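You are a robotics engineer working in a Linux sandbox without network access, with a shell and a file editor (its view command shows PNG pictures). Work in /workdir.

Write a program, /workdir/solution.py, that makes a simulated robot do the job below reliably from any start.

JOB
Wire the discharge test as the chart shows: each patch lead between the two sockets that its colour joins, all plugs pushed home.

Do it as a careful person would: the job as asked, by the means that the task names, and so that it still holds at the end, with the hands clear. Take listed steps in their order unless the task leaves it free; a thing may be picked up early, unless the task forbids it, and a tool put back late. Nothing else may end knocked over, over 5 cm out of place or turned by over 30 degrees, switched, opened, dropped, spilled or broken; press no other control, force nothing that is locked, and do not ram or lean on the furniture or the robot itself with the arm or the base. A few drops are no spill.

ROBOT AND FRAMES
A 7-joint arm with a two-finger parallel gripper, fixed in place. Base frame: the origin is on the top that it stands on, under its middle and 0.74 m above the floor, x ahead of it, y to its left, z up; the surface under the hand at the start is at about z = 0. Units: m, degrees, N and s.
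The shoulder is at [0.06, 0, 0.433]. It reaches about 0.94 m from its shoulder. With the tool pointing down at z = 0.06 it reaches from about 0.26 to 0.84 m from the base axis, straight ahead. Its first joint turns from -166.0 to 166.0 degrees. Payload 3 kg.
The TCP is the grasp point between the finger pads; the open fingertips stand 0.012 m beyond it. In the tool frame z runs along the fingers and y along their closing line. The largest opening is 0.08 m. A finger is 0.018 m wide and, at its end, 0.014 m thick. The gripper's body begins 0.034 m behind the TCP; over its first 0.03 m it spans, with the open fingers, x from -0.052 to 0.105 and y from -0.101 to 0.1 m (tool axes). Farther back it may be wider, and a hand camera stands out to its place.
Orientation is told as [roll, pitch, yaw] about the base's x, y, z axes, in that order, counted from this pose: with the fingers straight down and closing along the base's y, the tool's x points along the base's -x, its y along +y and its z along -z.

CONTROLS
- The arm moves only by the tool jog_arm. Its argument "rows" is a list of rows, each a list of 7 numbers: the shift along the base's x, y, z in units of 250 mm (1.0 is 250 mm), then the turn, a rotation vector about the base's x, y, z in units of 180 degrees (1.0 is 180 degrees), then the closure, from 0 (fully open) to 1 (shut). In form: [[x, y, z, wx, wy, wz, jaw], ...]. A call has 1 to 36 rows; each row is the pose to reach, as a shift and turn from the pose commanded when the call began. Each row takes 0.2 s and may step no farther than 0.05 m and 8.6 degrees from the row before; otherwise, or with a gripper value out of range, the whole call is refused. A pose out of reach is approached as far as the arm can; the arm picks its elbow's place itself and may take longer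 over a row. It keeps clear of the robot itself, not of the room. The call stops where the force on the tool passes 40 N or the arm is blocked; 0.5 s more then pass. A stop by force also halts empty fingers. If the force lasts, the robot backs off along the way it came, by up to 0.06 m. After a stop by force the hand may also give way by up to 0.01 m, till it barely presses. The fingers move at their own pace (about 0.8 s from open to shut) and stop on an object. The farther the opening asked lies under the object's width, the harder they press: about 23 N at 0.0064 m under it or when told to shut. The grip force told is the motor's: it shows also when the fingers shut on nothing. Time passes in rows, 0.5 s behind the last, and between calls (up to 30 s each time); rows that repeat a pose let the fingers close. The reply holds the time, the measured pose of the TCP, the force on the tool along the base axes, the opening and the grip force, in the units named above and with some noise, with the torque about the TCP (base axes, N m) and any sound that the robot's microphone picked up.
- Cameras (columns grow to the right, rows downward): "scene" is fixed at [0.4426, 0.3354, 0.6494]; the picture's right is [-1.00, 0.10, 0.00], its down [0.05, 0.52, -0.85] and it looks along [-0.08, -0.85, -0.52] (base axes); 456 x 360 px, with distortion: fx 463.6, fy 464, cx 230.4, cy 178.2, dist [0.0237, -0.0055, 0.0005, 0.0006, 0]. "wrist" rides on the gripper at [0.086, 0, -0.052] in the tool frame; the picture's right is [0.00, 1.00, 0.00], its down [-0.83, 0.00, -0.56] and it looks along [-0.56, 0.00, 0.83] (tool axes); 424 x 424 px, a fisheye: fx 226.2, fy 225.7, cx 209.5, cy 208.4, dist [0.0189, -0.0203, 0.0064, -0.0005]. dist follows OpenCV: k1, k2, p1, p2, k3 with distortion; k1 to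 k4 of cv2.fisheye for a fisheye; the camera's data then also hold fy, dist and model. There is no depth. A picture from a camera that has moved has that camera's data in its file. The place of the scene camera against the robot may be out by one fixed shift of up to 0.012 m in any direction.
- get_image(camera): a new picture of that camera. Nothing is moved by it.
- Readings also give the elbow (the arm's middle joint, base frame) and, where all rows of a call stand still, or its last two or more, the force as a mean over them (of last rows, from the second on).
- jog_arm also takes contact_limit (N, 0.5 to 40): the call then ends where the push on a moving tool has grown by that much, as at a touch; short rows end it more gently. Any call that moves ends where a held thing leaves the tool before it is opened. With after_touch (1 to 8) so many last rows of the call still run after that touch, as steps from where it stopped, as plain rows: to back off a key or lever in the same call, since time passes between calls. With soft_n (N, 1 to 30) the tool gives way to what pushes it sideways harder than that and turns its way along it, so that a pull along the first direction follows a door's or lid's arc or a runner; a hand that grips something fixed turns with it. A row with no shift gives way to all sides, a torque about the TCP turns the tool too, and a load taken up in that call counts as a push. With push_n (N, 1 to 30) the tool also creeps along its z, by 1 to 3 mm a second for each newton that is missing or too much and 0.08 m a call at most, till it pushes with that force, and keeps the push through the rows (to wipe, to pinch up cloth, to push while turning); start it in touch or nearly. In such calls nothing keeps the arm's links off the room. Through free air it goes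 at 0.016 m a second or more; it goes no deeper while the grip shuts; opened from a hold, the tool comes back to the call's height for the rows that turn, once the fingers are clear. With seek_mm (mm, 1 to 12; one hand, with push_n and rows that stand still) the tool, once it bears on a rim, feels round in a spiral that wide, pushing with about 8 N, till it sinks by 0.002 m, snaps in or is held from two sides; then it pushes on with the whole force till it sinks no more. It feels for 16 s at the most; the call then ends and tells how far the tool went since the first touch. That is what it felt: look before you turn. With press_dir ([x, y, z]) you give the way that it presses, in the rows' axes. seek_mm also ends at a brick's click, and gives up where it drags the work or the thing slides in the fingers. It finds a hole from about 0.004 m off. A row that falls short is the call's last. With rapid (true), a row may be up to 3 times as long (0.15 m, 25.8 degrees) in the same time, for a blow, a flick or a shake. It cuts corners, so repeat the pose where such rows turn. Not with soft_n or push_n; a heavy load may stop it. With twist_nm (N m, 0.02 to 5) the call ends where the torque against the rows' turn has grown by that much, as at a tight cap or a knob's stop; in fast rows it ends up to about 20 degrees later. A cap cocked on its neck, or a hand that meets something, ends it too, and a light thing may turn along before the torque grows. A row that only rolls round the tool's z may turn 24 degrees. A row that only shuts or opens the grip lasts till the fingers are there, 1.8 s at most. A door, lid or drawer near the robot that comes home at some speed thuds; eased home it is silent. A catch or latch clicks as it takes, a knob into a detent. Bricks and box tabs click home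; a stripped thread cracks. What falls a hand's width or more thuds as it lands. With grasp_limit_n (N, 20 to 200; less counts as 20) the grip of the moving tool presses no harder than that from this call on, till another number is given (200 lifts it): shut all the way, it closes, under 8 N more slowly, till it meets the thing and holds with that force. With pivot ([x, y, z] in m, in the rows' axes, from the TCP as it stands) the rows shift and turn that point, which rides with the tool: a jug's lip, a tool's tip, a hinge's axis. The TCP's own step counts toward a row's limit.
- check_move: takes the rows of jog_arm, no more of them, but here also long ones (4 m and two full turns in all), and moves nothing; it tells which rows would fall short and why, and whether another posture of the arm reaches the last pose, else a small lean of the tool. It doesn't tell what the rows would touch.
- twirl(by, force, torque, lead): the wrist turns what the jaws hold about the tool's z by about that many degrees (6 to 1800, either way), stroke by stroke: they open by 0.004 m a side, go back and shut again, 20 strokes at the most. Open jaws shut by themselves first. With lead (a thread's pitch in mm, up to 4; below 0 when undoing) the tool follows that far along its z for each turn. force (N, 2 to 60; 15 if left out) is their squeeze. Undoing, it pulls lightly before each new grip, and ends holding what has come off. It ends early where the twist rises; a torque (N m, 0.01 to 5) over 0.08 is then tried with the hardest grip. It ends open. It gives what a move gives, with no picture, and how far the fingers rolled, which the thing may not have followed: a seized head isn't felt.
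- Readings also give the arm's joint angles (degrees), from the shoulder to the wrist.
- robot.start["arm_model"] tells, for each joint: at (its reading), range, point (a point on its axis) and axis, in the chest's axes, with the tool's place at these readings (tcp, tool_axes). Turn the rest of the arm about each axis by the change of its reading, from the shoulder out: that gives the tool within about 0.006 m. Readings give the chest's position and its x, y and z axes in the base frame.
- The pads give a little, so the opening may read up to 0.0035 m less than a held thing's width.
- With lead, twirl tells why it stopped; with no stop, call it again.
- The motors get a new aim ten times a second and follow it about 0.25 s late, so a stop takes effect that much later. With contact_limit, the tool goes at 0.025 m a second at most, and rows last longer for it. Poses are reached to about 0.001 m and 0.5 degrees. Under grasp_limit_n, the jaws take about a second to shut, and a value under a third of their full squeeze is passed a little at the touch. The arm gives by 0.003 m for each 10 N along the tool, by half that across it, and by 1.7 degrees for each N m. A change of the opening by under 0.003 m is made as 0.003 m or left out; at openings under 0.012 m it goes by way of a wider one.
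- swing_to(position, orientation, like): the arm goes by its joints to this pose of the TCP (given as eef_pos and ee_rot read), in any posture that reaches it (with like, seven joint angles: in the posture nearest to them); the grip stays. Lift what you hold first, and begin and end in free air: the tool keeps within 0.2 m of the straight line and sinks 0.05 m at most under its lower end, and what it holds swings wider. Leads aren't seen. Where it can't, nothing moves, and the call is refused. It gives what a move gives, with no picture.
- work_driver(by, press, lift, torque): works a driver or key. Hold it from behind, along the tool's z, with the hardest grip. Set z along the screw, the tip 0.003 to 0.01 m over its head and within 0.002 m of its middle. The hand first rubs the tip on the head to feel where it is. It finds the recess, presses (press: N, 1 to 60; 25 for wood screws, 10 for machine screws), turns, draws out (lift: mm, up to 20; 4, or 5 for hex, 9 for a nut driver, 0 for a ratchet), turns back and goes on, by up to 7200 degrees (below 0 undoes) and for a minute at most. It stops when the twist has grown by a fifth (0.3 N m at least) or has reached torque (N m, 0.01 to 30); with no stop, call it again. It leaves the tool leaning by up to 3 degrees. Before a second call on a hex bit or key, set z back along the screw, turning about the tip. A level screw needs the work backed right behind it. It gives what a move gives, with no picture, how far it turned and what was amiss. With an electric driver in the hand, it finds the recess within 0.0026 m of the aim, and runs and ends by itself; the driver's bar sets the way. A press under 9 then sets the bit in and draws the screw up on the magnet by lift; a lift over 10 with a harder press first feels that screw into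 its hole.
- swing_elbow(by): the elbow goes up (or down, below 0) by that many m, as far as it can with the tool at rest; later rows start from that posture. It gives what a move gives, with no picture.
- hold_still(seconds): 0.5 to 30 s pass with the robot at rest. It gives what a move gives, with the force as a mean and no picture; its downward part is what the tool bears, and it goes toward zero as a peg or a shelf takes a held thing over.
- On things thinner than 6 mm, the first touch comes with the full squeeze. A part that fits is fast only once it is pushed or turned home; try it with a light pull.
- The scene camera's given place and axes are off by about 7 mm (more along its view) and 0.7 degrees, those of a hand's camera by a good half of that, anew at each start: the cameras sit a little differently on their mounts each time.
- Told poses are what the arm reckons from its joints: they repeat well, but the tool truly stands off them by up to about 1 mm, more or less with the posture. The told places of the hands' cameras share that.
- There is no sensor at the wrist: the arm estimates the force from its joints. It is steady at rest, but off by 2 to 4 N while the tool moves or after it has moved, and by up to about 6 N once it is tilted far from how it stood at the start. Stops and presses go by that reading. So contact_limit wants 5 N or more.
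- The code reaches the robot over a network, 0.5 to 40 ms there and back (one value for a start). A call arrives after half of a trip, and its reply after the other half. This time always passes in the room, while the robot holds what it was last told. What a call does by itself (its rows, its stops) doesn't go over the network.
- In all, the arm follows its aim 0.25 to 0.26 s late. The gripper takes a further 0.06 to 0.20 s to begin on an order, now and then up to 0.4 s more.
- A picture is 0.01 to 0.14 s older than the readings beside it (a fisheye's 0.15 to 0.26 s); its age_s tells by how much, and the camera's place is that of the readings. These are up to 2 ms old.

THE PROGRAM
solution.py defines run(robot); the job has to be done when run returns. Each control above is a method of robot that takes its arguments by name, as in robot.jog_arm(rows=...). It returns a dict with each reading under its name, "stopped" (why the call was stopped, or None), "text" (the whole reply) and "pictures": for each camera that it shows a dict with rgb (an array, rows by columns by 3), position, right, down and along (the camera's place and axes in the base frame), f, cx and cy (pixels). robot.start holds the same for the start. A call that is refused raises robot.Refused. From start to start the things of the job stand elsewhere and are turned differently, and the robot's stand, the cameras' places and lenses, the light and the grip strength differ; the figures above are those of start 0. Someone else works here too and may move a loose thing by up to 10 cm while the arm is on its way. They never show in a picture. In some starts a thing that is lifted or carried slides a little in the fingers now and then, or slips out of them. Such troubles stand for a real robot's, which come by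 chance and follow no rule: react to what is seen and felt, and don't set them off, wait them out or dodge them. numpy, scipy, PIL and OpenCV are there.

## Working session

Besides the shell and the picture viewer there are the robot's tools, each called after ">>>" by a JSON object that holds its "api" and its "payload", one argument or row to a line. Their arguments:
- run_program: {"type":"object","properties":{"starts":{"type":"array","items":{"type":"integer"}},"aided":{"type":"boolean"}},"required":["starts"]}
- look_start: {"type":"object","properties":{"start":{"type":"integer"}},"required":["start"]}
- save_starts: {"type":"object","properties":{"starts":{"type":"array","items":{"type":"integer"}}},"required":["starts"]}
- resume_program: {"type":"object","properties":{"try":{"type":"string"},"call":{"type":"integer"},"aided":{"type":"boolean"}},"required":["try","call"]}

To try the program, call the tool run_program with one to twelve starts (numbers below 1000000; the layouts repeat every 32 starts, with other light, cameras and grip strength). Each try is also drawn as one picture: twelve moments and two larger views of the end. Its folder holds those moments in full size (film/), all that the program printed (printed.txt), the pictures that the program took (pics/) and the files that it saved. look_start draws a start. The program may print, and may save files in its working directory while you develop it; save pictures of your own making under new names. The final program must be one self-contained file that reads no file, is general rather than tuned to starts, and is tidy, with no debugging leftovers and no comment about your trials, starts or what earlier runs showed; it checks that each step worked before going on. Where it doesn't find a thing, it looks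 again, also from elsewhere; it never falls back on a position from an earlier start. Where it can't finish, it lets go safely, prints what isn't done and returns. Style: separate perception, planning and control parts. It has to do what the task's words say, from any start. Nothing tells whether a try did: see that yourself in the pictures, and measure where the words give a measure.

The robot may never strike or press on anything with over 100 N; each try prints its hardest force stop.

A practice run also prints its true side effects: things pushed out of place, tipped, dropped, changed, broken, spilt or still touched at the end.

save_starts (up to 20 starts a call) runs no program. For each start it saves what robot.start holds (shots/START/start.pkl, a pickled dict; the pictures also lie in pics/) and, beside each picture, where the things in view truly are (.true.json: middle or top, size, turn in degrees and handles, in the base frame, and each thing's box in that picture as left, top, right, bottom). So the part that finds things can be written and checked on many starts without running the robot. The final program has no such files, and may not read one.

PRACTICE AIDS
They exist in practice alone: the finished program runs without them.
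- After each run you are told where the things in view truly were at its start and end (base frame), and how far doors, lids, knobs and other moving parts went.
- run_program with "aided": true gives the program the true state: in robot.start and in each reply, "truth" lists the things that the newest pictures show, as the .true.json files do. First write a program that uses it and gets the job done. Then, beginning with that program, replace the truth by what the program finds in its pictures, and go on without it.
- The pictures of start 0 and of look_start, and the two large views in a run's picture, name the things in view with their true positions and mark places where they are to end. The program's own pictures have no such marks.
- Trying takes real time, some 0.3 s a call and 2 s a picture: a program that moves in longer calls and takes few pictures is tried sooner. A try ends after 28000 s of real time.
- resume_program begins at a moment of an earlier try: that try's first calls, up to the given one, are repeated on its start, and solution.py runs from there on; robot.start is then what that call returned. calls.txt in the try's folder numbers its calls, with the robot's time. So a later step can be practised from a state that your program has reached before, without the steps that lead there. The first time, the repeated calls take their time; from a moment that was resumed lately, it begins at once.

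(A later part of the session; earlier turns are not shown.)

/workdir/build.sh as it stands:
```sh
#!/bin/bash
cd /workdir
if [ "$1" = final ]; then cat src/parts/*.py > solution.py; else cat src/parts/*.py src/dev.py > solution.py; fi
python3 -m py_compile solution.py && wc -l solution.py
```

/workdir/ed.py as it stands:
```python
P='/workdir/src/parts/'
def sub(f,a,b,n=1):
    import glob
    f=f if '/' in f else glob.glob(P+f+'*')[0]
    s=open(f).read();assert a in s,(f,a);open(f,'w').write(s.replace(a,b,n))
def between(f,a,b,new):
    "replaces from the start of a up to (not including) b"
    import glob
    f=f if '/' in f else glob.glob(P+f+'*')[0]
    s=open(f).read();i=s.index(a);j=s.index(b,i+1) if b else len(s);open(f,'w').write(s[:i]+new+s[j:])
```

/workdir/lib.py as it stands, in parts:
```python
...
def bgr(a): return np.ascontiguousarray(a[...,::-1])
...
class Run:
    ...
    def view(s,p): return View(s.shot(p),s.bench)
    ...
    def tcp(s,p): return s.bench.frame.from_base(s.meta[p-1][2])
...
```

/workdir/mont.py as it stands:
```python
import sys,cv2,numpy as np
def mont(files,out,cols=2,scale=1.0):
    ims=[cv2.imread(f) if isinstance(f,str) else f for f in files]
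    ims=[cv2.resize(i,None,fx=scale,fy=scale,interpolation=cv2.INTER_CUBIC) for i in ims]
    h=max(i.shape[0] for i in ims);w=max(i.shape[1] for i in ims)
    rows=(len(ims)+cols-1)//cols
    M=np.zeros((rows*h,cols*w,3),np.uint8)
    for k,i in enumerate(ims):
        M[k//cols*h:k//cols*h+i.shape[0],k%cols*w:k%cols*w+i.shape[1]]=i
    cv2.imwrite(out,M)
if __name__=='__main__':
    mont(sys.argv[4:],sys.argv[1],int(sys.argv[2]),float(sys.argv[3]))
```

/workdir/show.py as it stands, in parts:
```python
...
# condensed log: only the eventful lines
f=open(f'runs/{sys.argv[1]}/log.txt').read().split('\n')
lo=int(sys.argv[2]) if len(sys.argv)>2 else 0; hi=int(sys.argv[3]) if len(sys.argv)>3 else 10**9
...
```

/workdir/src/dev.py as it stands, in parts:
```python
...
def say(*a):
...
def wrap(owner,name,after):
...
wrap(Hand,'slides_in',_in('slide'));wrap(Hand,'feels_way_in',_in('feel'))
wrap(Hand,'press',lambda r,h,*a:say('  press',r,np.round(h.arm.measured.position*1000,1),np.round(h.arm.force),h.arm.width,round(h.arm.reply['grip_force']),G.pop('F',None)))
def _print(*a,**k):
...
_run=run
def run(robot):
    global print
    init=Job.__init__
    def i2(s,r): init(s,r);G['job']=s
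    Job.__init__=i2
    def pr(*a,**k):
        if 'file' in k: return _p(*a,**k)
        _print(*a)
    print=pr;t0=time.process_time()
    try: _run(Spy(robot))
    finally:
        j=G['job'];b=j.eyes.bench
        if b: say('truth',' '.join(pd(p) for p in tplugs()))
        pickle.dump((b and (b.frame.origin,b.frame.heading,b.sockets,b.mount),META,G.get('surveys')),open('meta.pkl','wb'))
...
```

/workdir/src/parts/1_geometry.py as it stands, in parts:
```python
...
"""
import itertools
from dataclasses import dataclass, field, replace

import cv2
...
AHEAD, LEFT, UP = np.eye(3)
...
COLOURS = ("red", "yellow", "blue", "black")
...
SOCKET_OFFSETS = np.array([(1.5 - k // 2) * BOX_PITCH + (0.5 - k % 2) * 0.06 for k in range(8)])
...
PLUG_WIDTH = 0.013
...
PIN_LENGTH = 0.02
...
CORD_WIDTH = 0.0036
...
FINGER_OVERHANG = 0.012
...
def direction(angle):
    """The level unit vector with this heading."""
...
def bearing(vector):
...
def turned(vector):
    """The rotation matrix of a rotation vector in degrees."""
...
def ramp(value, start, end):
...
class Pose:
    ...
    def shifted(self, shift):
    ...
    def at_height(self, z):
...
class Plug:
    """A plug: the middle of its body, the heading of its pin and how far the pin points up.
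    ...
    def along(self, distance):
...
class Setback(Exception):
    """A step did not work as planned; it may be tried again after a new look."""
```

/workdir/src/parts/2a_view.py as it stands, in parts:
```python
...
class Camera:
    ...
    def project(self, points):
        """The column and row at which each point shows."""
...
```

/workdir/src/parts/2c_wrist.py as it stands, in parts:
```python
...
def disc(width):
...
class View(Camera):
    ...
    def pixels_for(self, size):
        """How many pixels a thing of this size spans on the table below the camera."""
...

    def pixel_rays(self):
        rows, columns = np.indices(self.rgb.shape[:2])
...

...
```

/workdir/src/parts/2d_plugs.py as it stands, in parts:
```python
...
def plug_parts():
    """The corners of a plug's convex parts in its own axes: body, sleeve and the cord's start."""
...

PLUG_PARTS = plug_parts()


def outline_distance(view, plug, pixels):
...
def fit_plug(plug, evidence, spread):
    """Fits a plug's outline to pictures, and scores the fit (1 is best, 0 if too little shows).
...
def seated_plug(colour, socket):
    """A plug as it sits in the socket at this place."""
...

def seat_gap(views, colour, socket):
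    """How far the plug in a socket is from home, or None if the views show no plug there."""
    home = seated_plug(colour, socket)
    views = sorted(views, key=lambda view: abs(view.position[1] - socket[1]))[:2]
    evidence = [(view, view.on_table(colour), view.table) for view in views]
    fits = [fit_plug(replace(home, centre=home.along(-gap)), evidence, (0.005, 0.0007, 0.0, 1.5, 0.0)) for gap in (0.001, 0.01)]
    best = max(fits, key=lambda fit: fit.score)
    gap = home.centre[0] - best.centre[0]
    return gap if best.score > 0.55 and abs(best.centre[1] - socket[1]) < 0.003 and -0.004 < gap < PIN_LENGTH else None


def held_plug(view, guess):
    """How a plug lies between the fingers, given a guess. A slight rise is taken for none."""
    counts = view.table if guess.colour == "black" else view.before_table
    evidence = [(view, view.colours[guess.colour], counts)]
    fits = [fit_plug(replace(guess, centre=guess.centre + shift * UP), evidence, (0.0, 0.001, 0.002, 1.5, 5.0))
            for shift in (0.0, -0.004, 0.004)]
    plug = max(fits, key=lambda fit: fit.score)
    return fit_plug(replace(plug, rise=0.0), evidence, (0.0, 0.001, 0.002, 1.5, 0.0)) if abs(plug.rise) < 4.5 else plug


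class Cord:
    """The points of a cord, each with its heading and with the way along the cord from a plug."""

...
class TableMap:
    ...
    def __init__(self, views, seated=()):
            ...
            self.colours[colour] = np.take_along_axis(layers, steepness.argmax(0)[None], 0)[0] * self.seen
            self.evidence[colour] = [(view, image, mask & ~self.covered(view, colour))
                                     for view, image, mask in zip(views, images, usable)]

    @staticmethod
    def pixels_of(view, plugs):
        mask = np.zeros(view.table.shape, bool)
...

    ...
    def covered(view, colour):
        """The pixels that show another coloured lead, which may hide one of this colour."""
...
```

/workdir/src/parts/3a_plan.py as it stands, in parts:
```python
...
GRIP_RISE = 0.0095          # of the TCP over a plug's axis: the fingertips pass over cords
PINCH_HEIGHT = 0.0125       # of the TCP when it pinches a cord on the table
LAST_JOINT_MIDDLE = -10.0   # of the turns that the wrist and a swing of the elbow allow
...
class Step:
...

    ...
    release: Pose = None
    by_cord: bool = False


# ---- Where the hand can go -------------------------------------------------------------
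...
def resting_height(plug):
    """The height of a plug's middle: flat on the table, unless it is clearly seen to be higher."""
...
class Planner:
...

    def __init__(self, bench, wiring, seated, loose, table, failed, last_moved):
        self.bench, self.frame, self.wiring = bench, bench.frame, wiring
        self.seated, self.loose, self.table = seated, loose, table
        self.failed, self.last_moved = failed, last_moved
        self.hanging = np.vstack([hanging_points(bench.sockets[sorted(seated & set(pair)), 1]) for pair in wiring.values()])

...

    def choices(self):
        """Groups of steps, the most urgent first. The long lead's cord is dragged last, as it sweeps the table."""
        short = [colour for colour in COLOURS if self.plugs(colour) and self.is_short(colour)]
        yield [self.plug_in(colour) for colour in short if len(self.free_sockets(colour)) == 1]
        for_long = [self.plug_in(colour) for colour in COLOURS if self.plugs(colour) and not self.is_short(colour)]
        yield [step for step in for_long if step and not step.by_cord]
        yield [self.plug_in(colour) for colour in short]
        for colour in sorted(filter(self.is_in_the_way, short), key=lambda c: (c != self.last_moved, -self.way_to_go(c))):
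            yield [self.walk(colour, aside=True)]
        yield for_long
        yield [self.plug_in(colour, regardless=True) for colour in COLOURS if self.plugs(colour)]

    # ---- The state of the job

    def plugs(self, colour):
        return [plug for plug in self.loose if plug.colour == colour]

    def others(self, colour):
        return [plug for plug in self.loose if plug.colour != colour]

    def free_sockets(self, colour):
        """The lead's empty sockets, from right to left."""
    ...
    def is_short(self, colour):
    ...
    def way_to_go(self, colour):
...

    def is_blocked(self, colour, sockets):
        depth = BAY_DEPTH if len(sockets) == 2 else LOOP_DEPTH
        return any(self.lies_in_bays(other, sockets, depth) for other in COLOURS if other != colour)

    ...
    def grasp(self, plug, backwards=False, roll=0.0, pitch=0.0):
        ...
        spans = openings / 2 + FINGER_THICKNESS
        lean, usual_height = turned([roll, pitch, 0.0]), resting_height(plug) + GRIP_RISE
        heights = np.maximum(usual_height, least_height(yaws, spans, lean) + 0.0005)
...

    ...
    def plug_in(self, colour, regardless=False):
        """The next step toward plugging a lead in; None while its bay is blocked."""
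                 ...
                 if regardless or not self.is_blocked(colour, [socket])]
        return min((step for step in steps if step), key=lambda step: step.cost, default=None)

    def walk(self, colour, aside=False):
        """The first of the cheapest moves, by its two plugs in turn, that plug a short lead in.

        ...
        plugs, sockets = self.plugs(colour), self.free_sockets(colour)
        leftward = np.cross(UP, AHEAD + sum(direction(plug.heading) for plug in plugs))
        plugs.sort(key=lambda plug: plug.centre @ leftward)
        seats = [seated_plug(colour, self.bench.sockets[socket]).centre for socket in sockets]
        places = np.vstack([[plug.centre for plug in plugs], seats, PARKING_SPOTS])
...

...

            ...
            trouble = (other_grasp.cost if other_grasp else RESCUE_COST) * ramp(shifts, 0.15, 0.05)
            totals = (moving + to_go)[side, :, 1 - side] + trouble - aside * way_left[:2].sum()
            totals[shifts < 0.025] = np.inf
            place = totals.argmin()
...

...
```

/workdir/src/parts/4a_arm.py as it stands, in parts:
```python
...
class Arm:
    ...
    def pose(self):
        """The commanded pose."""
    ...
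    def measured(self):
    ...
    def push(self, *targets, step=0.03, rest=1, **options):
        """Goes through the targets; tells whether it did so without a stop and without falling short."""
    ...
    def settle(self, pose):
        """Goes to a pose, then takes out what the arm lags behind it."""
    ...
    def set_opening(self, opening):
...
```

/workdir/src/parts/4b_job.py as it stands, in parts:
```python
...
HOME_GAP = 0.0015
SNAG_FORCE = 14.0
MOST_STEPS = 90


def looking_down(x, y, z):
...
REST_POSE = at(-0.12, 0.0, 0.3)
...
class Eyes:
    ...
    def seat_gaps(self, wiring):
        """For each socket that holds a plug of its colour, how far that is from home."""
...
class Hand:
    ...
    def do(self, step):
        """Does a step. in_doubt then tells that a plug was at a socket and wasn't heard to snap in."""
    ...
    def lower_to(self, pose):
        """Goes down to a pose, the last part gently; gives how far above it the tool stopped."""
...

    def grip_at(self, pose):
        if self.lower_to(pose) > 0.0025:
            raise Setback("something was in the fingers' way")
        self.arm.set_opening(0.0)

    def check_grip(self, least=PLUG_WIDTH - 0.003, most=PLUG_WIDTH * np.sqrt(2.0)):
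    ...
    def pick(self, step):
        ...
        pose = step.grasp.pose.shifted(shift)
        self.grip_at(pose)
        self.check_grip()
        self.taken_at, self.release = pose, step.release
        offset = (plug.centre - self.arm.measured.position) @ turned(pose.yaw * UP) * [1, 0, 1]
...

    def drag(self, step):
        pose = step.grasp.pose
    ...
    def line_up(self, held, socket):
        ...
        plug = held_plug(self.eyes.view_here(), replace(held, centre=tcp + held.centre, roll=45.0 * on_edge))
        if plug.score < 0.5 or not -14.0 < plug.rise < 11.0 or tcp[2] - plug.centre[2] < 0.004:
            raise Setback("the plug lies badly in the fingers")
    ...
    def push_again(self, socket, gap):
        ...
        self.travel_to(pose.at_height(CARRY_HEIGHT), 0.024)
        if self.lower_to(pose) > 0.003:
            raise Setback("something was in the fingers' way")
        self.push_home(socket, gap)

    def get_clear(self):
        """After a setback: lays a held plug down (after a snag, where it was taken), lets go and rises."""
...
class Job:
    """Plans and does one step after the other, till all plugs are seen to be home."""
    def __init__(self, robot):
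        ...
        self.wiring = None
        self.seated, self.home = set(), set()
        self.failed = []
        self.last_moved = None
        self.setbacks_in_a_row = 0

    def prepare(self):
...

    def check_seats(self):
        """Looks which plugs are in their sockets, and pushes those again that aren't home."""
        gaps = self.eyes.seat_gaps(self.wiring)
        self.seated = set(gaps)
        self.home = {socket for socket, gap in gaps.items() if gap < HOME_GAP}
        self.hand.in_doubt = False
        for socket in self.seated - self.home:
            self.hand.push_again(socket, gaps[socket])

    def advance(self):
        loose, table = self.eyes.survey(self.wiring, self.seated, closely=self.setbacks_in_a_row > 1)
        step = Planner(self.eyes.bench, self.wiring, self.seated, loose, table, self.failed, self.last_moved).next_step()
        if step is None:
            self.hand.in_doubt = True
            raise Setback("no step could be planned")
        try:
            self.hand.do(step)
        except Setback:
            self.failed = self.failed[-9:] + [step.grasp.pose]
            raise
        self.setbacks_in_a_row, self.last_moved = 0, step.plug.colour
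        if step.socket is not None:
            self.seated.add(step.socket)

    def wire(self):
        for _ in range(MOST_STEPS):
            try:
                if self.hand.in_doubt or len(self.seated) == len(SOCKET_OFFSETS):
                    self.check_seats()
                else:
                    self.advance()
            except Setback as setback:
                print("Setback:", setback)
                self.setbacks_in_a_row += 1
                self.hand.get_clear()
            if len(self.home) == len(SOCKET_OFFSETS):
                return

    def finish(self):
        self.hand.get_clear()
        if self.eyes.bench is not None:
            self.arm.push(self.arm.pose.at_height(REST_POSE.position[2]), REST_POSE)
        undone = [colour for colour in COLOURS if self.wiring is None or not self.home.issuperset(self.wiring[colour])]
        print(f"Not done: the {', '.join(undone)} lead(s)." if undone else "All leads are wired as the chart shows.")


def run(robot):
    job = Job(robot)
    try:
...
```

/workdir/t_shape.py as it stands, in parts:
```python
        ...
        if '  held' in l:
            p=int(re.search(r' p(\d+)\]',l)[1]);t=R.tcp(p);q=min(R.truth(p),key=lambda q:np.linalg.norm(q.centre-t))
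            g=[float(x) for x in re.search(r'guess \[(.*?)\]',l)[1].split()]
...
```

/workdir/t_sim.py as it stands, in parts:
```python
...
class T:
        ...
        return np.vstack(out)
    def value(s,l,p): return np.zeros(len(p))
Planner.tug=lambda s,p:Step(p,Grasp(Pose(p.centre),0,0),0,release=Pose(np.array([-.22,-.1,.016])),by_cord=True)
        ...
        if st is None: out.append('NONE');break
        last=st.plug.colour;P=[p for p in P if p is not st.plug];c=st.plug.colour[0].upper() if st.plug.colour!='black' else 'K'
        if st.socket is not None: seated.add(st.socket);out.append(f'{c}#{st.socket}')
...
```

```bash
cd /workdir && cat > /tmp/t.py <<'EOF'
exec(open('lib.py').read())
import re
A=[]
for d in sorted(glob.glob('runs/020_start*'))+sorted(glob.glob('runs/019_start*')):
    try: R=Run(d[5:])
    except Exception as e: continue
    col=None
    for l in open(d+'/log.txt'):
        if 'STEP' in l and 'None' not in l: col={'red':'red','yel':'yellow','blu':'blue','bla':'black'}[l.split('STEP ')[1][:3]]
        if '  held' in l:
            p=int(re.search(r' p(\d+)\]',l)[1]);n=[float(x) for x in re.findall(r'-?\d+\.?\d*',l[l.index('held'):])]
            if len(n)<14 or abs(n[13])>15: continue
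            v=R.view(p);guess=Plug(col,R.tcp(p)+np.array(n[6:9])/1000)
            counts = v.table if col == "black" else v.before_table
            ev=[(v,v.colours[col],counts)]
            f=max([fit_plug(replace(guess,centre=guess.centre+s*UP),ev,(0.,.001,.002,1.5,5.)) for s in (0,-.004,.004)],key=lambda f:f.score)
            g=fit_plug(replace(f,rise=0.),ev,(0.,.001,.002,1.5,0.))
            tz=R.tcp(p)[2]+n[11]/1000+.036*np.sin(np.radians(n[12]))
            A.append((n[12],f.rise,(f.along(.036)[2]-tz)*1000,(g.along(.036)[2]-tz)*1000,n[8]-n[11]-36*np.sin(np.radians(n[12]))))
A=np.array(sorted(A));np.set_printoptions(precision=1,suppress=True,linewidth=200);print(A.T);print(A.mean(0),A.std(0))
EOF
python3 /tmp/t.py
```

```text
[[-3.  -3.  -2.  -2.  -2.  -1.  -1.  -1.  -1.  -1.  -1.  -1.   0.   0.   0.   0.   0.   0.   0.   0.   0.   0.   0.   0.   0.   0.   0.   0.   0.   0.   0.   0.   0.   0.   0.   0.   0.   0.   0.
   0.   0.   0.   0.   0.   0.   1.   2.   2.   3.   4.   4.   4.   5.   6.   6. ]
 [-5.5 -0.3 -5.7 -4.4 -4.2 -5.4 -5.1 -3.8 -2.3 -2.1 -1.5 -1.4 -6.  -4.8 -4.5 -3.6 -2.9 -2.5 -2.4 -2.4 -2.4 -2.3 -2.2 -2.2 -2.1 -1.9 -1.8 -1.8 -1.7 -1.7 -1.6 -1.5 -1.3 -1.3 -1.2 -1.1 -1.1 -1.1 -1.1
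  -1.  -0.9 -0.9 -0.6 -0.4 -0.2 -3.2 -3.   0.9  1.6  0.4  1.   1.   1.8  3.1  3.7]
 [-2.  -1.1 -2.8 -1.1 -0.7 -3.6 -3.6 -3.7 -1.9 -2.4  0.7 -2.2 -1.8 -4.4 -4.2 -2.7 -2.8 -1.6 -1.6 -2.2 -1.9 -1.1 -0.6 -1.4  0.2 -6.6 -5.9 -0.3 -2.4 -1.2 -0.2 -1.7 -1.  -2.3  0.2 -0.7 -0.4 -0.7 -0.3
  -1.3 -0.5 -0.8 -0.9 -0.7 -1.2 -3.1 -4.3 -1.2 -0.2 -1.2 -2.1 -2.8 -1.  -1.8 -1.6]
 [ 2.5 -0.8  1.9  2.5  2.8  0.9  0.5 -0.7 -0.1 -0.6  2.  -0.9  4.  -0.5 -0.4  0.3 -0.3  0.5  0.5 -0.4  0.   0.8  1.2  0.3  1.9 -5.6 -5.   1.3 -0.9  0.3  1.2 -0.5  0.  -1.4  1.3  0.2  0.4  0.2  0.6
  -0.5  0.3  0.1 -0.4 -0.2 -1.1 -0.5 -2.  -1.8 -1.6 -1.6 -3.  -3.6 -2.5 -4.5 -4.8]
 [ 0.8 -1.   0.8  1.2  1.5  0.3  0.2  0.5  0.1 -0.6  0.7 -1.3 -0.3  0.2  0.3  0.4 -0.4 -0.5 -0.6  0.   0.5 -0.1 -0.6 -0.2  0.2  5.2  5.6  0.5 -0.5 -0.4  0.3 -0.3  0.3 -0.2 -0.4 -0.1 -0.9 -0.3 -0.4
  -0.6  0.4  0.   0.  -0.3 -0.1 -1.  -1.7 -1.4 -2.1 -3.2 -2.7 -3.1 -3.8 -4.6 -4.8]]
[ 0.3 -1.8 -1.8 -0.3 -0.3] [1.9 2.1 1.5 1.9 1.7]
```

```bash
cd /workdir && python3 show.py 020_start10 505 545 f | cut -c1-300; sed -n '508,516p' runs/020_start10/calls.txt | cut -c1-400; cat > /tmp/t.py <<'EOF'
exec(open('lib.py').read())
R=Run('020_start10');ims=[]
for p in (99,103):
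    v=R.view(p);im=bgr(v.rgb).copy();t=R.tcp(p);t[2]=0.002
    q=v.project(t);cv2.circle(im,tuple(q.astype(int).tolist()),3,(0,255,0),1);ims.append(im)
mont(ims,'v/a.png',2,1.6)
EOF
python3 /tmp/t.py
```

```text
[505 p98] survey 3 bla[-65,-332,1]h-4r5   BAD bla[-65,-332,1]h-4r5s0.87 true bla[-64,-328,7]h-5
[505 p98] STEP bla[-65,-332,1]h-4r5 s0.87 grasp [-219,-267] y-70 o16 c1.6 -> [-284,-26] y-70 CORD cost 3.8
[512 p99]    ! ['stopped in row 1: the force on the tool passed its limit at 40 N (the '] [-220,-267,13] [ 0.  0. -1.] 0.0109
[512 p99] PRINT Setback: the jaws stand at 10.9 mm
[522 p102] survey 3 bla[-63,-333,1]h-6r4   BAD bla[-63,-333,1]h-6r4s0.87 true bla[-65,-328,7]h-7
[522 p102] STEP bla[-63,-333,1]h-6r4 s0.87 grasp [-228,-249] y-71 o16 c1.8 -> [-293,-8] y-71 CORD cost 3.8
[543 p106] survey 3 bla[-203,-173,5]h-26
[543 p106] STEP bla[-203,-173,5]h-26 y-26 -> socket 7 cost 1.0
508 823.9 s jog_arm
509 823.9 s get_image
510 825.3 s jog_arm
511 827.5 s jog_arm
512 828.3 s jog_arm
513 830.0 s jog_arm
514 831.4 s jog_arm
515 835.9 s jog_arm
516 840.5 s jog_arm
```

View /workdir/v/a.png

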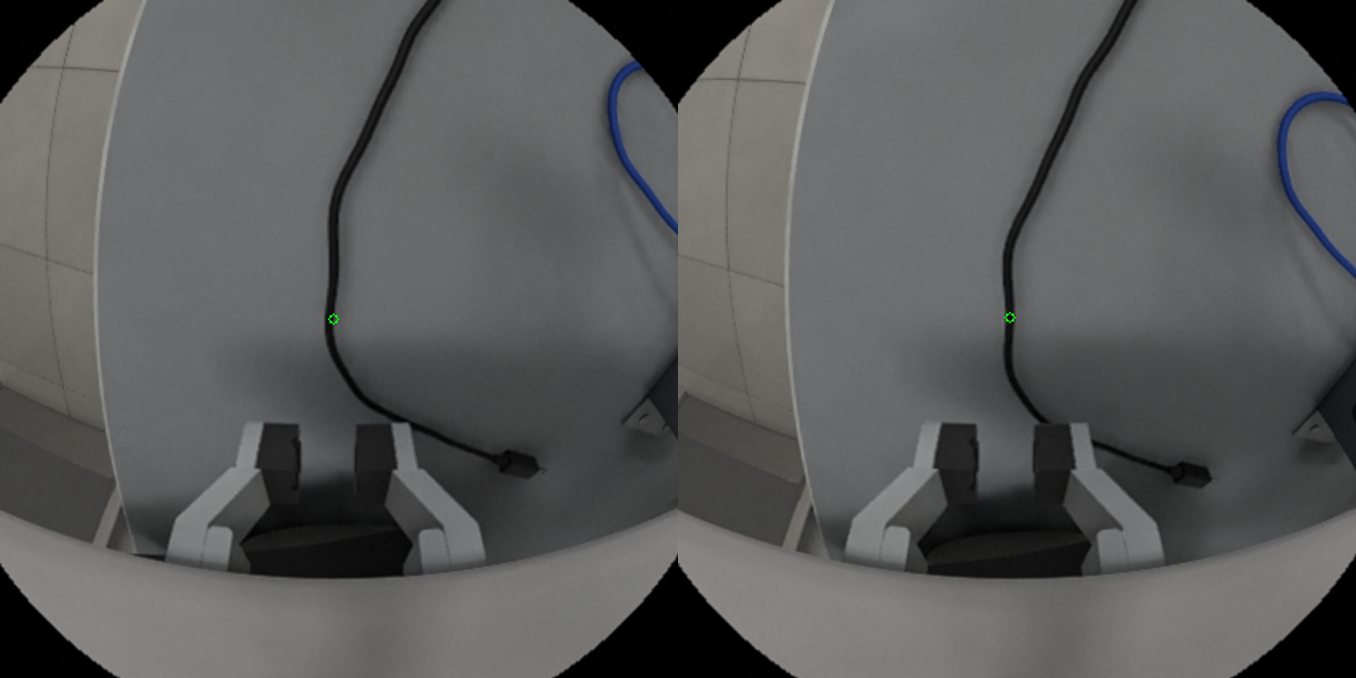

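```bash
cd /workdir && cat > /tmp/e.py <<'EOF'
exec(open('/workdir/ed.py').read())
# --- perception
between('2d','def seat_gap(','class Cord:','''def seat_gap(views, colour, socket):
    """How far the plug in a socket is from home, or None if the views show no plug there."""
    home = seated_plug(colour, socket)
    views = sorted(views, key=lambda view: abs(view.position[1] - socket[1]))[:2]
    evidence = [(view, view.colours[colour] ** 3, view.table & ~view.covered(colour, 0.008)) for view in views]
    fits = [fit_plug(replace(home, centre=home.along(-gap)), evidence, (0.005, 0.0007, 0.0, 1.5, 0.0)) for gap in (0.001, 0.01)]
    best = max(fits, key=lambda fit: fit.score)
    gap = home.centre[0] - best.centre[0]
    return gap if best.score > 0.55 and abs(best.centre[1] - socket[1]) < 0.003 and -0.004 < gap < PIN_LENGTH else None


def held_plug(view, guess):
    """How a plug lies between the fingers, given a guess. Its rise shows poorly, so it is read with caution."""
    counts = view.table if guess.colour == "black" else view.before_table
    evidence = [(view, view.colours[guess.colour], counts)]
    fits = [fit_plug(replace(guess, centre=guess.centre + shift * UP), evidence, (0.0, 0.001, 0.002, 1.5, 5.0))
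            for shift in (0.0, -0.004, 0.004)]
    plug = max(fits, key=lambda fit: fit.score)
    rise = plug.rise - RISE_OFFSET
    return fit_plug(replace(plug, rise=rise * ramp(abs(rise), 1.5, 6.0)), evidence, (0.0, 0.001, 0.002, 1.5, 0.0))


''')
sub('2d','PLUG_PARTS = plug_parts()\n','PLUG_PARTS = plug_parts()\nRISE_OFFSET = -2.0  # the rise that the outline of a level plug between the fingers suggests\n')
between('2d','    @staticmethod\n    def covered(','    def value(','')
sub('2d','mask & ~self.covered(view, colour))\n                                     for view, image, mask in zip(views, images, usable)]','mask & ~view.covered(colour)) for view, image, mask in zip(views, images, usable)]')
sub('2c','    def pixel_rays(self):','''    def covered(self, colour, margin=0.0):
        """The pixels on or by another coloured lead, which may hide one of this colour."""
        others = np.max([self.colours[other] for other in COLOURS if other not in (colour, "black")], axis=0)
        return cv2.dilate(others, disc(self.pixels_for(margin))) > 0.4

    def pixel_rays(self):''')
# --- planning
sub('3a','    by_cord: bool = False\n','    by_cord: bool = False\n    aside: bool = False\n')
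sub('3a','failed, last_moved):','failed, going_aside):')
sub('3a','self.failed, self.last_moved = failed, last_moved','self.failed, self.going_aside = failed, going_aside')
between('3a','    def choices(self):','    # ---- The state of the job','''    def choices(self):
        """Groups of steps, the most urgent first.

        A short lead goes aside before the long one is lifted: it would curl round a cord that
        lay on it. The long lead's cord is dragged last, as it sweeps the table."""
        short = [colour for colour in COLOURS if self.plugs(colour) and self.is_short(colour)]
        yield [self.plug_in(colour) for colour in short if len(self.free_sockets(colour)) == 1]
        in_the_way = sorted(filter(self.is_in_the_way, short), key=lambda c: (c != self.going_aside, -self.way_to_go(c)))
        all_blocked = all(self.is_blocked(colour, self.free_sockets(colour), short) for colour in short)
        if in_the_way and (all_blocked or in_the_way[0] == self.going_aside):
            yield [step for step in [self.walk(in_the_way[0], aside=True)] if step and not step.by_cord]
        for_long = [self.plug_in(colour) for colour in COLOURS if self.plugs(colour) and not self.is_short(colour)]
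        yield [step for step in for_long if step and not step.by_cord]
        yield [self.plug_in(colour) for colour in short]
        for colour in in_the_way:
            yield [self.walk(colour, aside=True)]
        yield for_long
        yield [self.plug_in(colour, regardless=True) for colour in COLOURS if self.plugs(colour)]

''')
sub('3a','def is_blocked(self, colour, sockets):','def is_blocked(self, colour, sockets, by=COLOURS):')
sub('3a','depth) for other in COLOURS if other != colour)','depth) for other in by if other != colour)')
sub('3a','''        lean, usual_height = turned([roll, pitch, 0.0]), resting_height(plug) + GRIP_RISE''','''        lean, usual_height = turned([roll, pitch, 0.0]), max(PLUG_WIDTH / 2 + GRIP_RISE, resting_height(plug) + LEAST_GRIP_RISE)''')
sub('3a','PINCH_HEIGHT =','LEAST_GRIP_RISE = 0.0065    # keeps the gripper\'s body over the boxes\nPINCH_HEIGHT =')
sub('3a','''        leftward = np.cross(UP, AHEAD + sum(direction(plug.heading) for plug in plugs))
        plugs.sort(key=lambda plug: plug.centre @ leftward)
''','''        forward = direction(bearing(0.5 * AHEAD + sum(direction(plug.heading) for plug in plugs)))
        plugs.sort(key=lambda plug: plug.centre @ np.cross(UP, forward))
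''')
sub('3a','''            totals = (moving + to_go)[side, :, 1 - side] + trouble - aside * way_left[:2].sum()
''','''            into_loop = 3.0 * ramp((plugs[1 - side].centre - places) @ forward, 0.09, 0.13)
            totals = (moving + to_go)[side, :, 1 - side] + trouble + into_loop - aside * way_left[:2].sum()
''')
sub('3a','''        return min((step for step in steps if step), key=lambda step: step.cost, default=None)

    def turn_round''','''        return min((replace(step, aside=aside) for step in steps if step), key=lambda step: step.cost, default=None)

    def turn_round''')
# --- control
sub('4b','self.failed, self.last_moved)','self.failed, self.going_aside)')
sub('4b','        self.last_moved = None\n','        self.going_aside = None\n        self.pushes = Counter()\n')
sub('1_','import itertools\n','import itertools\nfrom collections import Counter\n')
sub('4b','''        self.setbacks_in_a_row, self.last_moved = 0, step.plug.colour
''','''        self.setbacks_in_a_row = 0
''')
sub('4b','''        try:
            self.hand.do(step)''','''        self.going_aside = step.plug.colour if step.aside else None
        try:
            self.hand.do(step)''')
sub('4b','''or tcp[2] - plug.centre[2] < 0.004:''','''or not 0.004 < tcp[2] - plug.centre[2] < 0.015:''')
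sub('4b','''        self.grip_at(pose)
        self.check_grip(0.0015, CORD_WIDTH + 0.001)
''','''        self.grip_at(self.feel_table(pose))
        self.check_grip(0.0015, CORD_WIDTH + 0.001)
''')
sub('4b','''    def drag(self, step):''','''    def feel_table(self, pose):
        """Touches the table lightly; gives the pose with the fingertips just over it."""
        self.lower_to(pose.shifted(0.003 * UP))
        self.arm.push(pose.shifted(-0.006 * UP), step=0.001, contact_limit=6.0)
        if abs(self.arm.measured.position[2] - FINGER_OVERHANG) > 0.0025:
            raise Setback("the fingers didn't meet the table")
        return pose.at_height(self.arm.measured.position[2] + 0.0008)

    def drag(self, step):''')
sub('4b','''    def grip_at(self, pose):
        if self.lower_to(pose) > 0.0025:
            raise Setback("something was in the fingers' way")
        self.arm.set_opening(0.0)
''','''    def reach_down_to(self, pose):
        if self.lower_to(pose) > 0.0025:
            raise Setback("something was in the fingers' way")
''')
sub('4b','''        self.grip_at(pose)
        self.check_grip()
''','''        self.reach_down_to(pose)
        self.arm.set_opening(0.0)
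        self.check_grip()
''')
sub('4b','''        self.grip_at(self.feel_table(pose))
''','''        self.arm.settle(self.feel_table(pose))
        self.arm.set_opening(0.0)
''')
sub('4b','''        self.lower_to(pose.shifted(0.003 * UP))
''','''        self.reach_down_to(pose.shifted(0.003 * UP))
''')
sub('4b','''        if self.lower_to(pose) > 0.003:
            raise Setback("something was in the fingers' way")
        self.push_home''','''        self.reach_down_to(pose)
        self.push_home''')
between('4b','    def check_seats(self):','    def advance(self):','''    def check_seats(self):
        """Looks which plugs are in their sockets, and pushes those again that aren't home."""
        gaps = self.eyes.seat_gaps(self.wiring)
        self.seated = set(gaps)
        self.home = {socket for socket, gap in gaps.items() if gap < HOME_GAP}
        self.hand.in_doubt = False
        for socket in self.to_push():
            self.pushes[socket] += 1
            self.hand.push_again(socket, gaps[socket])

    def to_push(self):
        return [socket for socket in self.seated - self.home if self.pushes[socket] < MOST_PUSHES]

''')
between('4b','    def wire(self):','def run(robot):','''    def wire(self):
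        for _ in range(MOST_STEPS):
            try:
                if len(self.seated) < len(SOCKET_OFFSETS) and not self.hand.in_doubt:
                    self.advance()
                elif self.check_seats() and len(self.seated) == len(SOCKET_OFFSETS):
                    return
            except Setback as setback:
                print("Setback:", setback)
                self.setbacks_in_a_row += 1
                self.hand.get_clear()

    def withdraw(self):
        self.hand.get_clear()
        if self.eyes.bench is not None:
            self.arm.push(self.arm.pose.at_height(REST_POSE.position[2]), REST_POSE)

    def report(self):
        done = self.seated - self.not_home
        undone = [colour for colour in COLOURS if self.wiring is None or not done.issuperset(self.wiring[colour])]
        print(f"Not done: the {', '.join(undone)} lead(s)." if undone else "All leads are wired as the chart shows.")


''')
between('4b','    def check_seats(self):','    def advance(self):','''    def check_seats(self):
        """Looks which plugs are in their sockets and pushes those again that aren't home; tells if none needed it."""
        gaps = self.eyes.seat_gaps(self.wiring)
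        self.seated = set(gaps)
        self.not_home = {socket for socket, gap in gaps.items() if gap > HOME_GAP}
        self.hand.in_doubt = False
        to_push = [socket for socket in self.not_home if self.pushes[socket] < MOST_PUSHES]
        for socket in to_push:
            self.pushes[socket] += 1
            self.hand.push_again(socket, gaps[socket])
        return not to_push

''')
sub('4b','self.seated, self.home = set(), set()','self.seated, self.not_home = set(), set()')
sub('4b','MOST_STEPS = 90\n','MOST_STEPS = 90\nMOST_PUSHES = 3\n')
between('4b','def run(robot):',None,'''def run(robot):
    job = Job(robot)
    for stage in (job.wire, job.withdraw):
        try:
            stage()
        except (Setback, robot.Refused) as problem:
            print("Stopped:", problem)
    job.report()
''')
sub('4b','''    def wire(self):
''','''    def wire(self):
        self.prepare()
''')
sub('/workdir/src/dev.py',"wrap(Hand,'press'","wrap(Hand,'feel_table',lambda r,h,p:say('  table',np.round(h.arm.measured.position*1000,1),np.round(h.arm.force)))\nwrap(Hand,'press'")
sub('/workdir/t_sim.py','last=st.plug.colour;','last=st.plug.colour if st.aside else None;')
EOF
python3 /tmp/e.py && ./build.sh && python3 t_sim.py
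```

```text
1787 solution.py
0 16 R(-16,-16) R(-24,-9) R(-24,-16) K#0 K#7 B(-11,-16) B#5 B#6 Y(-13,-3) Y#3 Y#4 R(-24,3) R(-22,-3) R(-19,16) R#2 R#1
1 15 R(-22,-6) R(-24,-12) K#0 B(-8,-16) B#5 B#6 Y#4 Y#3 R(-24,6) R(-22,0) R(-16,16) R#2 R#1 K~(-22,-10) K#7
2 15 R(-24,0) R(-27,-12) K#0 B#6 B#5 Y(-13,-3) Y#3 Y#4 R(-24,6) R(-22,0) R(-16,16) R#2 R#1 K~(-22,-10) K#7
3 16 R(-24,-16) R(-24,-3) K#0 B#6 B#5 Y(-13,-3) Y#3 Y#4 R(-22,-9) R(-19,6) R(-22,0) R(-16,16) R#2 R#1 K~(-22,-10) K#7
4 16 R(-24,-12) R(-24,0) K#7 B#6 B#5 Y(-8,6) Y(-11,12) K(-8,25) K#0 Y#4 Y#3 R(-22,6) R(-22,0) R(-13,16) R#2 R#1
5 17 R(-19,-6) R(-24,-12) R(-24,0) K#7 B#6 B#5 Y(-13,3) Y(-11,9) K(-8,25) K#0 Y#4 Y#3 R(-22,6) R(-22,0) R(-16,16) R#2 R#1
6 19 R(-13,-19) R(-8,-12) R(-19,-6) R(-24,-12) R(-24,0) K#7 K(-16,19) K#0 B(-8,-16) B#5 B#6 Y(-11,-3) Y#3 Y#4 R(-24,6) R(-22,0) R(-16,16) R#2 R#1
7 19 R(-13,-9) R(-19,-16) R(-24,-3) R(-24,-9) K#7 B(-11,-6) B(-11,0) B#6 B#5 Y(-11,3) Y(-11,9) K#0 Y#4 Y#3 R(-22,6) R(-22,0) R(-16,16) R#2 R#1
8 17 R(-16,-19) R(-24,-9) R(-24,-16) K#7 K(-13,22) K#0 B(-11,0) B#6 B#5 Y(-11,-3) Y#3 Y#4 R(-22,3) R(-22,-3) R(-19,16) R#2 R#1
9 19 R(-16,-12) R(-24,-19) R(-24,-6) K#7 K(-16,19) K#0 B(-8,-16) B#5 B#6 Y(-11,16) Y(-11,-3) Y#3 Y#4 R(-22,-12) R(-22,6) R(-22,0) R(-16,16) R#2 R#1
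10 17 R(-16,-16) R(-24,-6) R(-24,-12) K#0 B(-8,-16) B#5 B#6 Y(-11,12) Y#4 Y#3 R(-24,6) R(-22,0) R(-16,16) R#2 R#1 K~(-22,-10) K#7
11 19 R(-16,-6) R(-24,-12) R(-24,-6) K#7 B(-11,-9) B(-11,-3) B#6 B#5 Y(-11,3) Y(-11,9) K(-8,25) K#0 Y#4 Y#3 R(-24,6) R(-22,0) R(-16,16) R#2 R#1
12 17 R(-16,-16) R(-24,-6) R(-24,-12) K#7 K(-8,25) K#0 B(-8,-16) B#5 B#6 Y(-11,-3) Y#3 Y#4 R(-22,6) R(-22,0) R(-16,16) R#2 R#1
13 16 R(-19,0) R(-27,-6) R(-24,6) K#0 B(-8,-16) B#5 B#6 Y(-11,-3) Y#3 Y#4 R(-22,0) R(-16,16) R#2 R#1 K~(-22,-10) K#7
14 18 R(-16,-9) R(-24,-16) R(-27,-3) K#0 B#6 B#5 Y(-13,3) Y(-11,9) Y#4 Y#3 R(-22,-9) R(-22,6) R(-22,0) R(-16,16) R#2 R#1 K~(-22,-10) K#7
15 14 R(-24,6) R(-24,0) K#0 B#6 B#5 Y(-8,3) Y(-11,9) Y#4 Y#3 R(-16,16) R#2 R#1 K~(-22,-10) K#7
```

>>> {"api": "run_program", "payload": {
  "starts": [11,10,3,13,2,9,12,14],
  "aided": true
}}

```text
start 11: the program ran to its end; ended at 855 s after 543 calls; force stops 0; side effects: none; picture: runs/021_start11/film.png
truly, at the start (base frame, m): red patch lead middle [0.29, 0.296, 0.003]; red banana plug middle [0.391, 0.274, 0.007], turned -121.0 degrees; red banana plug middle [0.358, 0.219, 0.007], turned -121.0 degrees; yellow patch lead middle [0.459, 0.511, 0.005]; yellow banana plug middle [0.562, 0.493, 0.007], turned -117.0 degrees; yellow banana plug middle [0.53, 0.44, 0.007], turned -115.0 degrees; blue patch lead middle [0.385, 0.427, 0.004]; blue banana plug middle [0.488, 0.409, 0.007], turned -116.0 degrees; blue banana plug middle [0.456, 0.354, 0.007], turned -116.0 degrees; black patch lead middle [0.401, 0.465, 0.002]; black banana plug middle [0.319, 0.178, 0.007], turned -139.0 degrees; black banana plug middle [0.696, 0.521, 0.007], turned -138.0 degrees; wiring chart middle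 [0.722, 0.192, 0.133], turned -138.0 degrees
truly, at the end (base frame, m): red patch lead middle [0.514, 0.44, 0.021]; red banana plug middle [0.605, 0.396, 0.036], turned -135.0 degrees; red banana plug middle [0.559, 0.35, 0.036], turned -135.0 degrees; yellow patch lead middle [0.425, 0.353, 0.023]; yellow banana plug middle [0.516, 0.307, 0.036], turned -135.0 degrees; yellow banana plug middle [0.47, 0.261, 0.036], turned -135.0 degrees; blue patch lead middle [0.337, 0.264, 0.023]; blue banana plug middle [0.428, 0.219, 0.036], turned -135.0 degrees; blue banana plug middle [0.382, 0.173, 0.036], turned -135.0 degrees; black patch lead middle [0.381, 0.424, 0.01]; black banana plug middle [0.34, 0.131, 0.036], turned -135.0 degrees; black banana plug middle [0.647, 0.438, 0.036], turned -135.0 degrees; wiring chart middle [0.722, 0.192, 0.133], turned -138.0 degrees
All leads are wired as the chart shows. steps 22 setbacks 1 t 855 cpu 66

start 10: the program ran to its end; ended at 840 s after 521 calls; force stops 0; side effects: none; picture: runs/021_start10/film.png
truly, at the start (base frame, m): red patch lead middle [0.281, 0.347, 0.003]; red banana plug middle [0.373, 0.3, 0.007], turned -135.0 degrees; red banana plug middle [0.328, 0.255, 0.007], turned -135.0 degrees; yellow patch lead middle [0.436, 0.487, 0.003]; yellow banana plug middle [0.524, 0.433, 0.007], turned -140.0 degrees; yellow banana plug middle [0.475, 0.391, 0.007], turned -140.0 degrees; blue patch lead middle [0.351, 0.437, 0.003]; blue banana plug middle [0.436, 0.379, 0.007], turned -142.0 degrees; blue banana plug middle [0.385, 0.339, 0.007], turned -142.0 degrees; black patch lead middle [0.254, 0.414, 0.002]; black banana plug middle [0.193, 0.121, 0.007], turned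 -133.0 degrees; black banana plug middle [0.541, 0.494, 0.007], turned -133.0 degrees; wiring chart middle [0.61, 0.148, 0.133], turned -131.0 degrees
truly, at the end (base frame, m): red patch lead middle [0.478, 0.476, 0.022]; red banana plug middle [0.569, 0.431, 0.036], turned -135.0 degrees; red banana plug middle [0.524, 0.385, 0.036], turned -135.0 degrees; yellow patch lead middle [0.393, 0.39, 0.021]; yellow banana plug middle [0.481, 0.343, 0.036], turned -135.0 degrees; yellow banana plug middle [0.435, 0.297, 0.036], turned -135.0 degrees; blue patch lead middle [0.302, 0.3, 0.023]; blue banana plug middle [0.393, 0.254, 0.036], turned -135.0 degrees; blue banana plug middle [0.347, 0.208, 0.036], turned -135.0 degrees; black patch lead middle [0.354, 0.463, 0.01]; black banana plug middle [0.304, 0.166, 0.036], turned -135.0 degrees; black banana plug middle [0.612, 0.474, 0.036], turned -135.0 degrees; wiring chart middle [0.61, 0.148, 0.133], turned -131.0 degrees
All leads are wired as the chart shows. steps 21 setbacks 3 t 840 cpu 65

start 3: the program ran to its end; ended at 727 s after 461 calls; force stops 0; side effects: none; picture: runs/021_start3/film.png
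truly, at the start (base frame, m): red patch lead middle [0.296, -0.181, 0.004]; red banana plug middle [0.27, -0.281, 0.007], turned 147.0 degrees; red banana plug middle [0.216, -0.246, 0.007], turned 147.0 degrees; yellow patch lead middle [0.428, -0.372, 0.003]; yellow banana plug middle [0.441, -0.474, 0.007], turned 169.0 degrees; yellow banana plug middle [0.378, -0.462, 0.007], turned 169.0 degrees; blue patch lead middle [0.301, -0.265, 0.003]; blue banana plug middle [0.268, -0.362, 0.007], turned 144.0 degrees; blue banana plug middle [0.217, -0.324, 0.007], turned 144.0 degrees; black patch lead middle [0.405, -0.254, 0.002]; black banana plug middle [0.113, -0.189, 0.007], turned 136.0 degrees; black banana plug middle [0.481, -0.542, 0.007], turned 136.0 degrees
truly, at the end (base frame, m): red patch lead middle [0.405, -0.478, 0.023]; red banana plug middle [0.36, -0.57, 0.036], turned 135.0 degrees; red banana plug middle [0.314, -0.524, 0.036], turned 135.0 degrees; yellow patch lead middle [0.318, -0.391, 0.023]; yellow banana plug middle [0.272, -0.481, 0.036], turned 135.0 degrees; yellow banana plug middle [0.226, -0.435, 0.036], turned 135.0 degrees; blue patch lead middle [0.229, -0.302, 0.023]; blue banana plug middle [0.183, -0.393, 0.036], turned 135.0 degrees; blue banana plug middle [0.138, -0.347, 0.036], turned 135.0 degrees; black patch lead middle [0.381, -0.335, 0.012]; black banana plug middle [0.095, -0.304, 0.036], turned 135.0 degrees; black banana plug middle [0.403, -0.612, 0.036], turned 135.0 degrees; wiring chart middle [0.009, -0.542, 0.133], turned 134.0 degrees
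All leads are wired as the chart shows. steps 17 setbacks 0 t 727 cpu 55

start 13: the program ran to its end; ended at 759 s after 486 calls; force stops 0; side effects: none; picture: runs/021_start13/film.png
truly, at the start (base frame, m): red patch lead middle [0.407, 0.065, 0.003]; red banana plug middle [0.419, -0.038, 0.007], turned 168.0 degrees; red banana plug middle [0.356, -0.025, 0.007], turned 168.0 degrees; yellow patch lead middle [0.647, 0.051, 0.003]; yellow banana plug middle [0.632, -0.051, 0.007], turned 154.0 degrees; yellow banana plug middle [0.574, -0.022, 0.007], turned 154.0 degrees; blue patch lead middle [0.459, -0.008, 0.003]; blue banana plug middle [0.486, -0.102, 0.007], turned -175.0 degrees; blue banana plug middle [0.422, -0.107, 0.007], turned -175.0 degrees; black patch lead middle [0.44, 0.101, 0.002]; black banana plug middle [0.221, -0.102, 0.007], turned -168.0 degrees; black banana plug middle [0.721, -0.001, 0.007], turned -168.0 degrees
truly, at the end (base frame, m): red patch lead middle [0.624, -0.052, 0.022]; red banana plug middle [0.657, -0.148, 0.036], turned 180.0 degrees; red banana plug middle [0.592, -0.148, 0.036], turned -180.0 degrees; yellow patch lead middle [0.509, -0.054, 0.019]; yellow banana plug middle [0.532, -0.148, 0.036], turned 180.0 degrees; yellow banana plug middle [0.468, -0.148, 0.036], turned 180.0 degrees; blue patch lead middle [0.389, -0.054, 0.022]; blue banana plug middle [0.407, -0.148, 0.036], turned 180.0 degrees; blue banana plug middle [0.342, -0.148, 0.036], turned 180.0 degrees; black patch lead middle [0.527, 0.027, 0.01]; black banana plug middle [0.282, -0.148, 0.036], turned -180.0 degrees; black banana plug middle [0.717, -0.148, 0.036], turned 180.0 degrees; wiring chart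 middle [0.519, -0.372, 0.133], turned -178.0 degrees
All leads are wired as the chart shows. steps 17 setbacks 0 t 759 cpu 55

start 2: the program ran to its end; ended at 553 s after 359 calls; force stops 0; side effects: none; picture: runs/021_start2/film.png
truly, at the start (base frame, m): red patch lead middle [0.248, 0.531, 0.005]; red banana plug middle [0.307, 0.443, 0.007], turned -163.0 degrees; red banana plug middle [0.243, 0.43, 0.007], turned -164.0 degrees; yellow patch lead middle [0.346, 0.624, 0.006]; yellow banana plug middle [0.444, 0.591, 0.007], turned -127.0 degrees; yellow banana plug middle [0.405, 0.54, 0.007], turned -126.0 degrees; blue patch lead middle [0.288, 0.464, 0.003]; blue banana plug middle [0.385, 0.432, 0.007], turned -125.0 degrees; blue banana plug middle [0.349, 0.38, 0.007], turned -126.0 degrees; black patch lead middle [0.251, 0.542, 0.003]; black banana plug middle [0.11, 0.28, 0.007], turned -149.0 degrees; black banana plug middle [0.548, 0.541, 0.007], turned -150.0 degrees
truly, at the end (base frame, m): red patch lead middle [0.4, 0.54, 0.012]; red banana plug middle [0.518, 0.533, 0.009], turned -106.0 degrees; red banana plug middle [0.342, 0.412, 0.007], turned 176.0 degrees; yellow patch lead middle [0.279, 0.649, 0.003]; yellow banana plug middle [0.401, 0.632, 0.011], turned -111.0 degrees; yellow banana plug middle [0.298, 0.544, 0.007], turned -142.0 degrees; blue patch lead middle [0.289, 0.389, 0.012]; blue banana plug middle [0.397, 0.455, 0.007], turned -75.0 degrees; blue banana plug middle [0.347, 0.279, 0.036], turned -135.0 degrees; black patch lead middle [0.354, 0.515, 0.011]; black banana plug middle [0.152, 0.336, 0.01], turned -153.0 degrees; black banana plug middle [0.612, 0.544, 0.036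], turned -135.0 degrees; wiring chart middle [0.597, 0.183, 0.133], turned -138.0 degrees
Not done: the red, yellow, blue, black lead(s). steps 14 setbacks 6 t 554 cpu 68

start 9: the program ran to its end; ended at 759 s after 523 calls; force stops 0; side effects: none; picture: runs/021_start9/film.png
truly, at the start (base frame, m): red patch lead middle [0.251, 0.369, 0.003]; red banana plug middle [0.329, 0.302, 0.007], turned -149.0 degrees; red banana plug middle [0.274, 0.269, 0.007], turned -149.0 degrees; yellow patch lead middle [0.513, 0.564, 0.003]; yellow banana plug middle [0.578, 0.484, 0.007], turned -159.0 degrees; yellow banana plug middle [0.518, 0.461, 0.007], turned -159.0 degrees; blue patch lead middle [0.368, 0.468, 0.003]; blue banana plug middle [0.438, 0.392, 0.007], turned -155.0 degrees; blue banana plug middle [0.379, 0.366, 0.007], turned -155.0 degrees; black patch lead middle [0.291, 0.534, 0.002]; black banana plug middle [0.237, 0.24, 0.007], turned -132.0 degrees; black banana plug middle [0.576, 0.621, 0.007], turned -132.0 degrees; wiring chart middle [0.706, 0.209, 0.133], turned -136.0 degrees
truly, at the end (base frame, m): red patch lead middle [0.514, 0.512, 0.022]; red banana plug middle [0.605, 0.466, 0.036], turned -135.0 degrees; red banana plug middle [0.559, 0.421, 0.036], turned -135.0 degrees; yellow patch lead middle [0.425, 0.423, 0.022]; yellow banana plug middle [0.516, 0.378, 0.036], turned -135.0 degrees; yellow banana plug middle [0.471, 0.332, 0.036], turned -135.0 degrees; blue patch lead middle [0.337, 0.335, 0.023]; blue banana plug middle [0.428, 0.29, 0.036], turned -135.0 degrees; blue banana plug middle [0.382, 0.244, 0.036], turned -135.0 degrees; black patch lead middle [0.358, 0.474, 0.01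]; black banana plug middle [0.34, 0.201, 0.036], turned -135.0 degrees; black banana plug middle [0.647, 0.509, 0.036], turned -135.0 degrees; wiring chart middle [0.706, 0.209, 0.133], turned -136.0 degrees
All leads are wired as the chart shows. steps 16 setbacks 0 t 759 cpu 52

start 12: the program ran to its end; ended at 808 s after 533 calls; force stops 0; side effects: none; picture: runs/021_start12/film.png
truly, at the start (base frame, m): red patch lead middle [0.247, 0.39, 0.003]; red banana plug middle [0.33, 0.328, 0.007], turned -145.0 degrees; red banana plug middle [0.277, 0.292, 0.007], turned -145.0 degrees; yellow patch lead middle [0.342, 0.59, 0.007]; yellow banana plug middle [0.435, 0.533, 0.007], turned -137.0 degrees; yellow banana plug middle [0.369, 0.493, 0.007], turned -142.0 degrees; blue patch lead middle [0.297, 0.493, 0.005]; blue banana plug middle [0.375, 0.42, 0.007], turned -147.0 degrees; blue banana plug middle [0.315, 0.397, 0.007], turned -149.0 degrees; black patch lead middle [0.315, 0.529, 0.003]; black banana plug middle [0.255, 0.236, 0.007], turned -133.0 degrees; black banana plug middle [0.602, 0.61, 0.007], turned -133.0 degrees
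truly, at the end (base frame, m): red patch lead middle [0.443, 0.511, 0.021]; red banana plug middle [0.534, 0.466, 0.036], turned -135.0 degrees; red banana plug middle [0.488, 0.42, 0.036], turned -135.0 degrees; yellow patch lead middle [0.355, 0.424, 0.023]; yellow banana plug middle [0.446, 0.378, 0.036], turned -135.0 degrees; yellow banana plug middle [0.4, 0.332, 0.036], turned -135.0 degrees; blue patch lead middle [0.264, 0.331, 0.02]; blue banana plug middle [0.357, 0.29, 0.036], turned -135.0 degrees; blue banana plug middle [0.311, 0.244, 0.036], turned -135.0 degrees; black patch lead middle [0.334, 0.494, 0.01]; black banana plug middle [0.269, 0.201, 0.036], turned -135.0 degrees; black banana plug middle [0.577, 0.509, 0.036], turned -135.0 degrees; wiring chart middle [0.496, 0.104, 0.133], turned -138.0 degrees
All leads are wired as the chart shows. steps 19 setbacks 1 t 808 cpu 58

start 14: the program ran to its end; ended at 760 s after 479 calls; force stops 0; side effects: none; picture: runs/021_start14/film.png
truly, at the start (base frame, m): red patch lead middle [0.362, 0.014, 0.003]; red banana plug middle [0.364, -0.089, 0.007], turned 163.0 degrees; red banana plug middle [0.303, -0.07, 0.007], turned 163.0 degrees; yellow patch lead middle [0.6, 0.038, 0.003]; yellow banana plug middle [0.672, -0.036, 0.007], turned -153.0 degrees; yellow banana plug middle [0.615, -0.064, 0.007], turned -153.0 degrees; blue patch lead middle [0.467, -0.007, 0.003]; blue banana plug middle [0.506, -0.102, 0.007], turned -176.0 degrees; blue banana plug middle [0.442, -0.107, 0.007], turned -176.0 degrees; black patch lead middle [0.541, 0.117, 0.002]; black banana plug middle [0.262, 0.012, 0.007], turned 169.0 degrees; black banana plug middle [0.763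, -0.083, 0.007], turned 169.0 degrees
truly, at the end (base frame, m): red patch lead middle [0.624, -0.052, 0.023]; red banana plug middle [0.657, -0.148, 0.036], turned -180.0 degrees; red banana plug middle [0.592, -0.148, 0.036], turned -180.0 degrees; yellow patch lead middle [0.5, -0.052, 0.023]; yellow banana plug middle [0.532, -0.148, 0.036], turned -180.0 degrees; yellow banana plug middle [0.467, -0.148, 0.036], turned 180.0 degrees; blue patch lead middle [0.376, -0.052, 0.023]; blue banana plug middle [0.407, -0.148, 0.036], turned 180.0 degrees; blue banana plug middle [0.342, -0.148, 0.036], turned 180.0 degrees; black patch lead middle [0.522, 0.03, 0.01]; black banana plug middle [0.282, -0.148, 0.036], turned 180.0 degrees; black banana plug middle [0.717, -0.148, 0.036], turned 180.0 degrees; wiring chart middle [0.401, -0.399, 0.133], turned -178.0 degrees
All leads are wired as the chart shows. steps 18 setbacks 0 t 760 cpu 59
```

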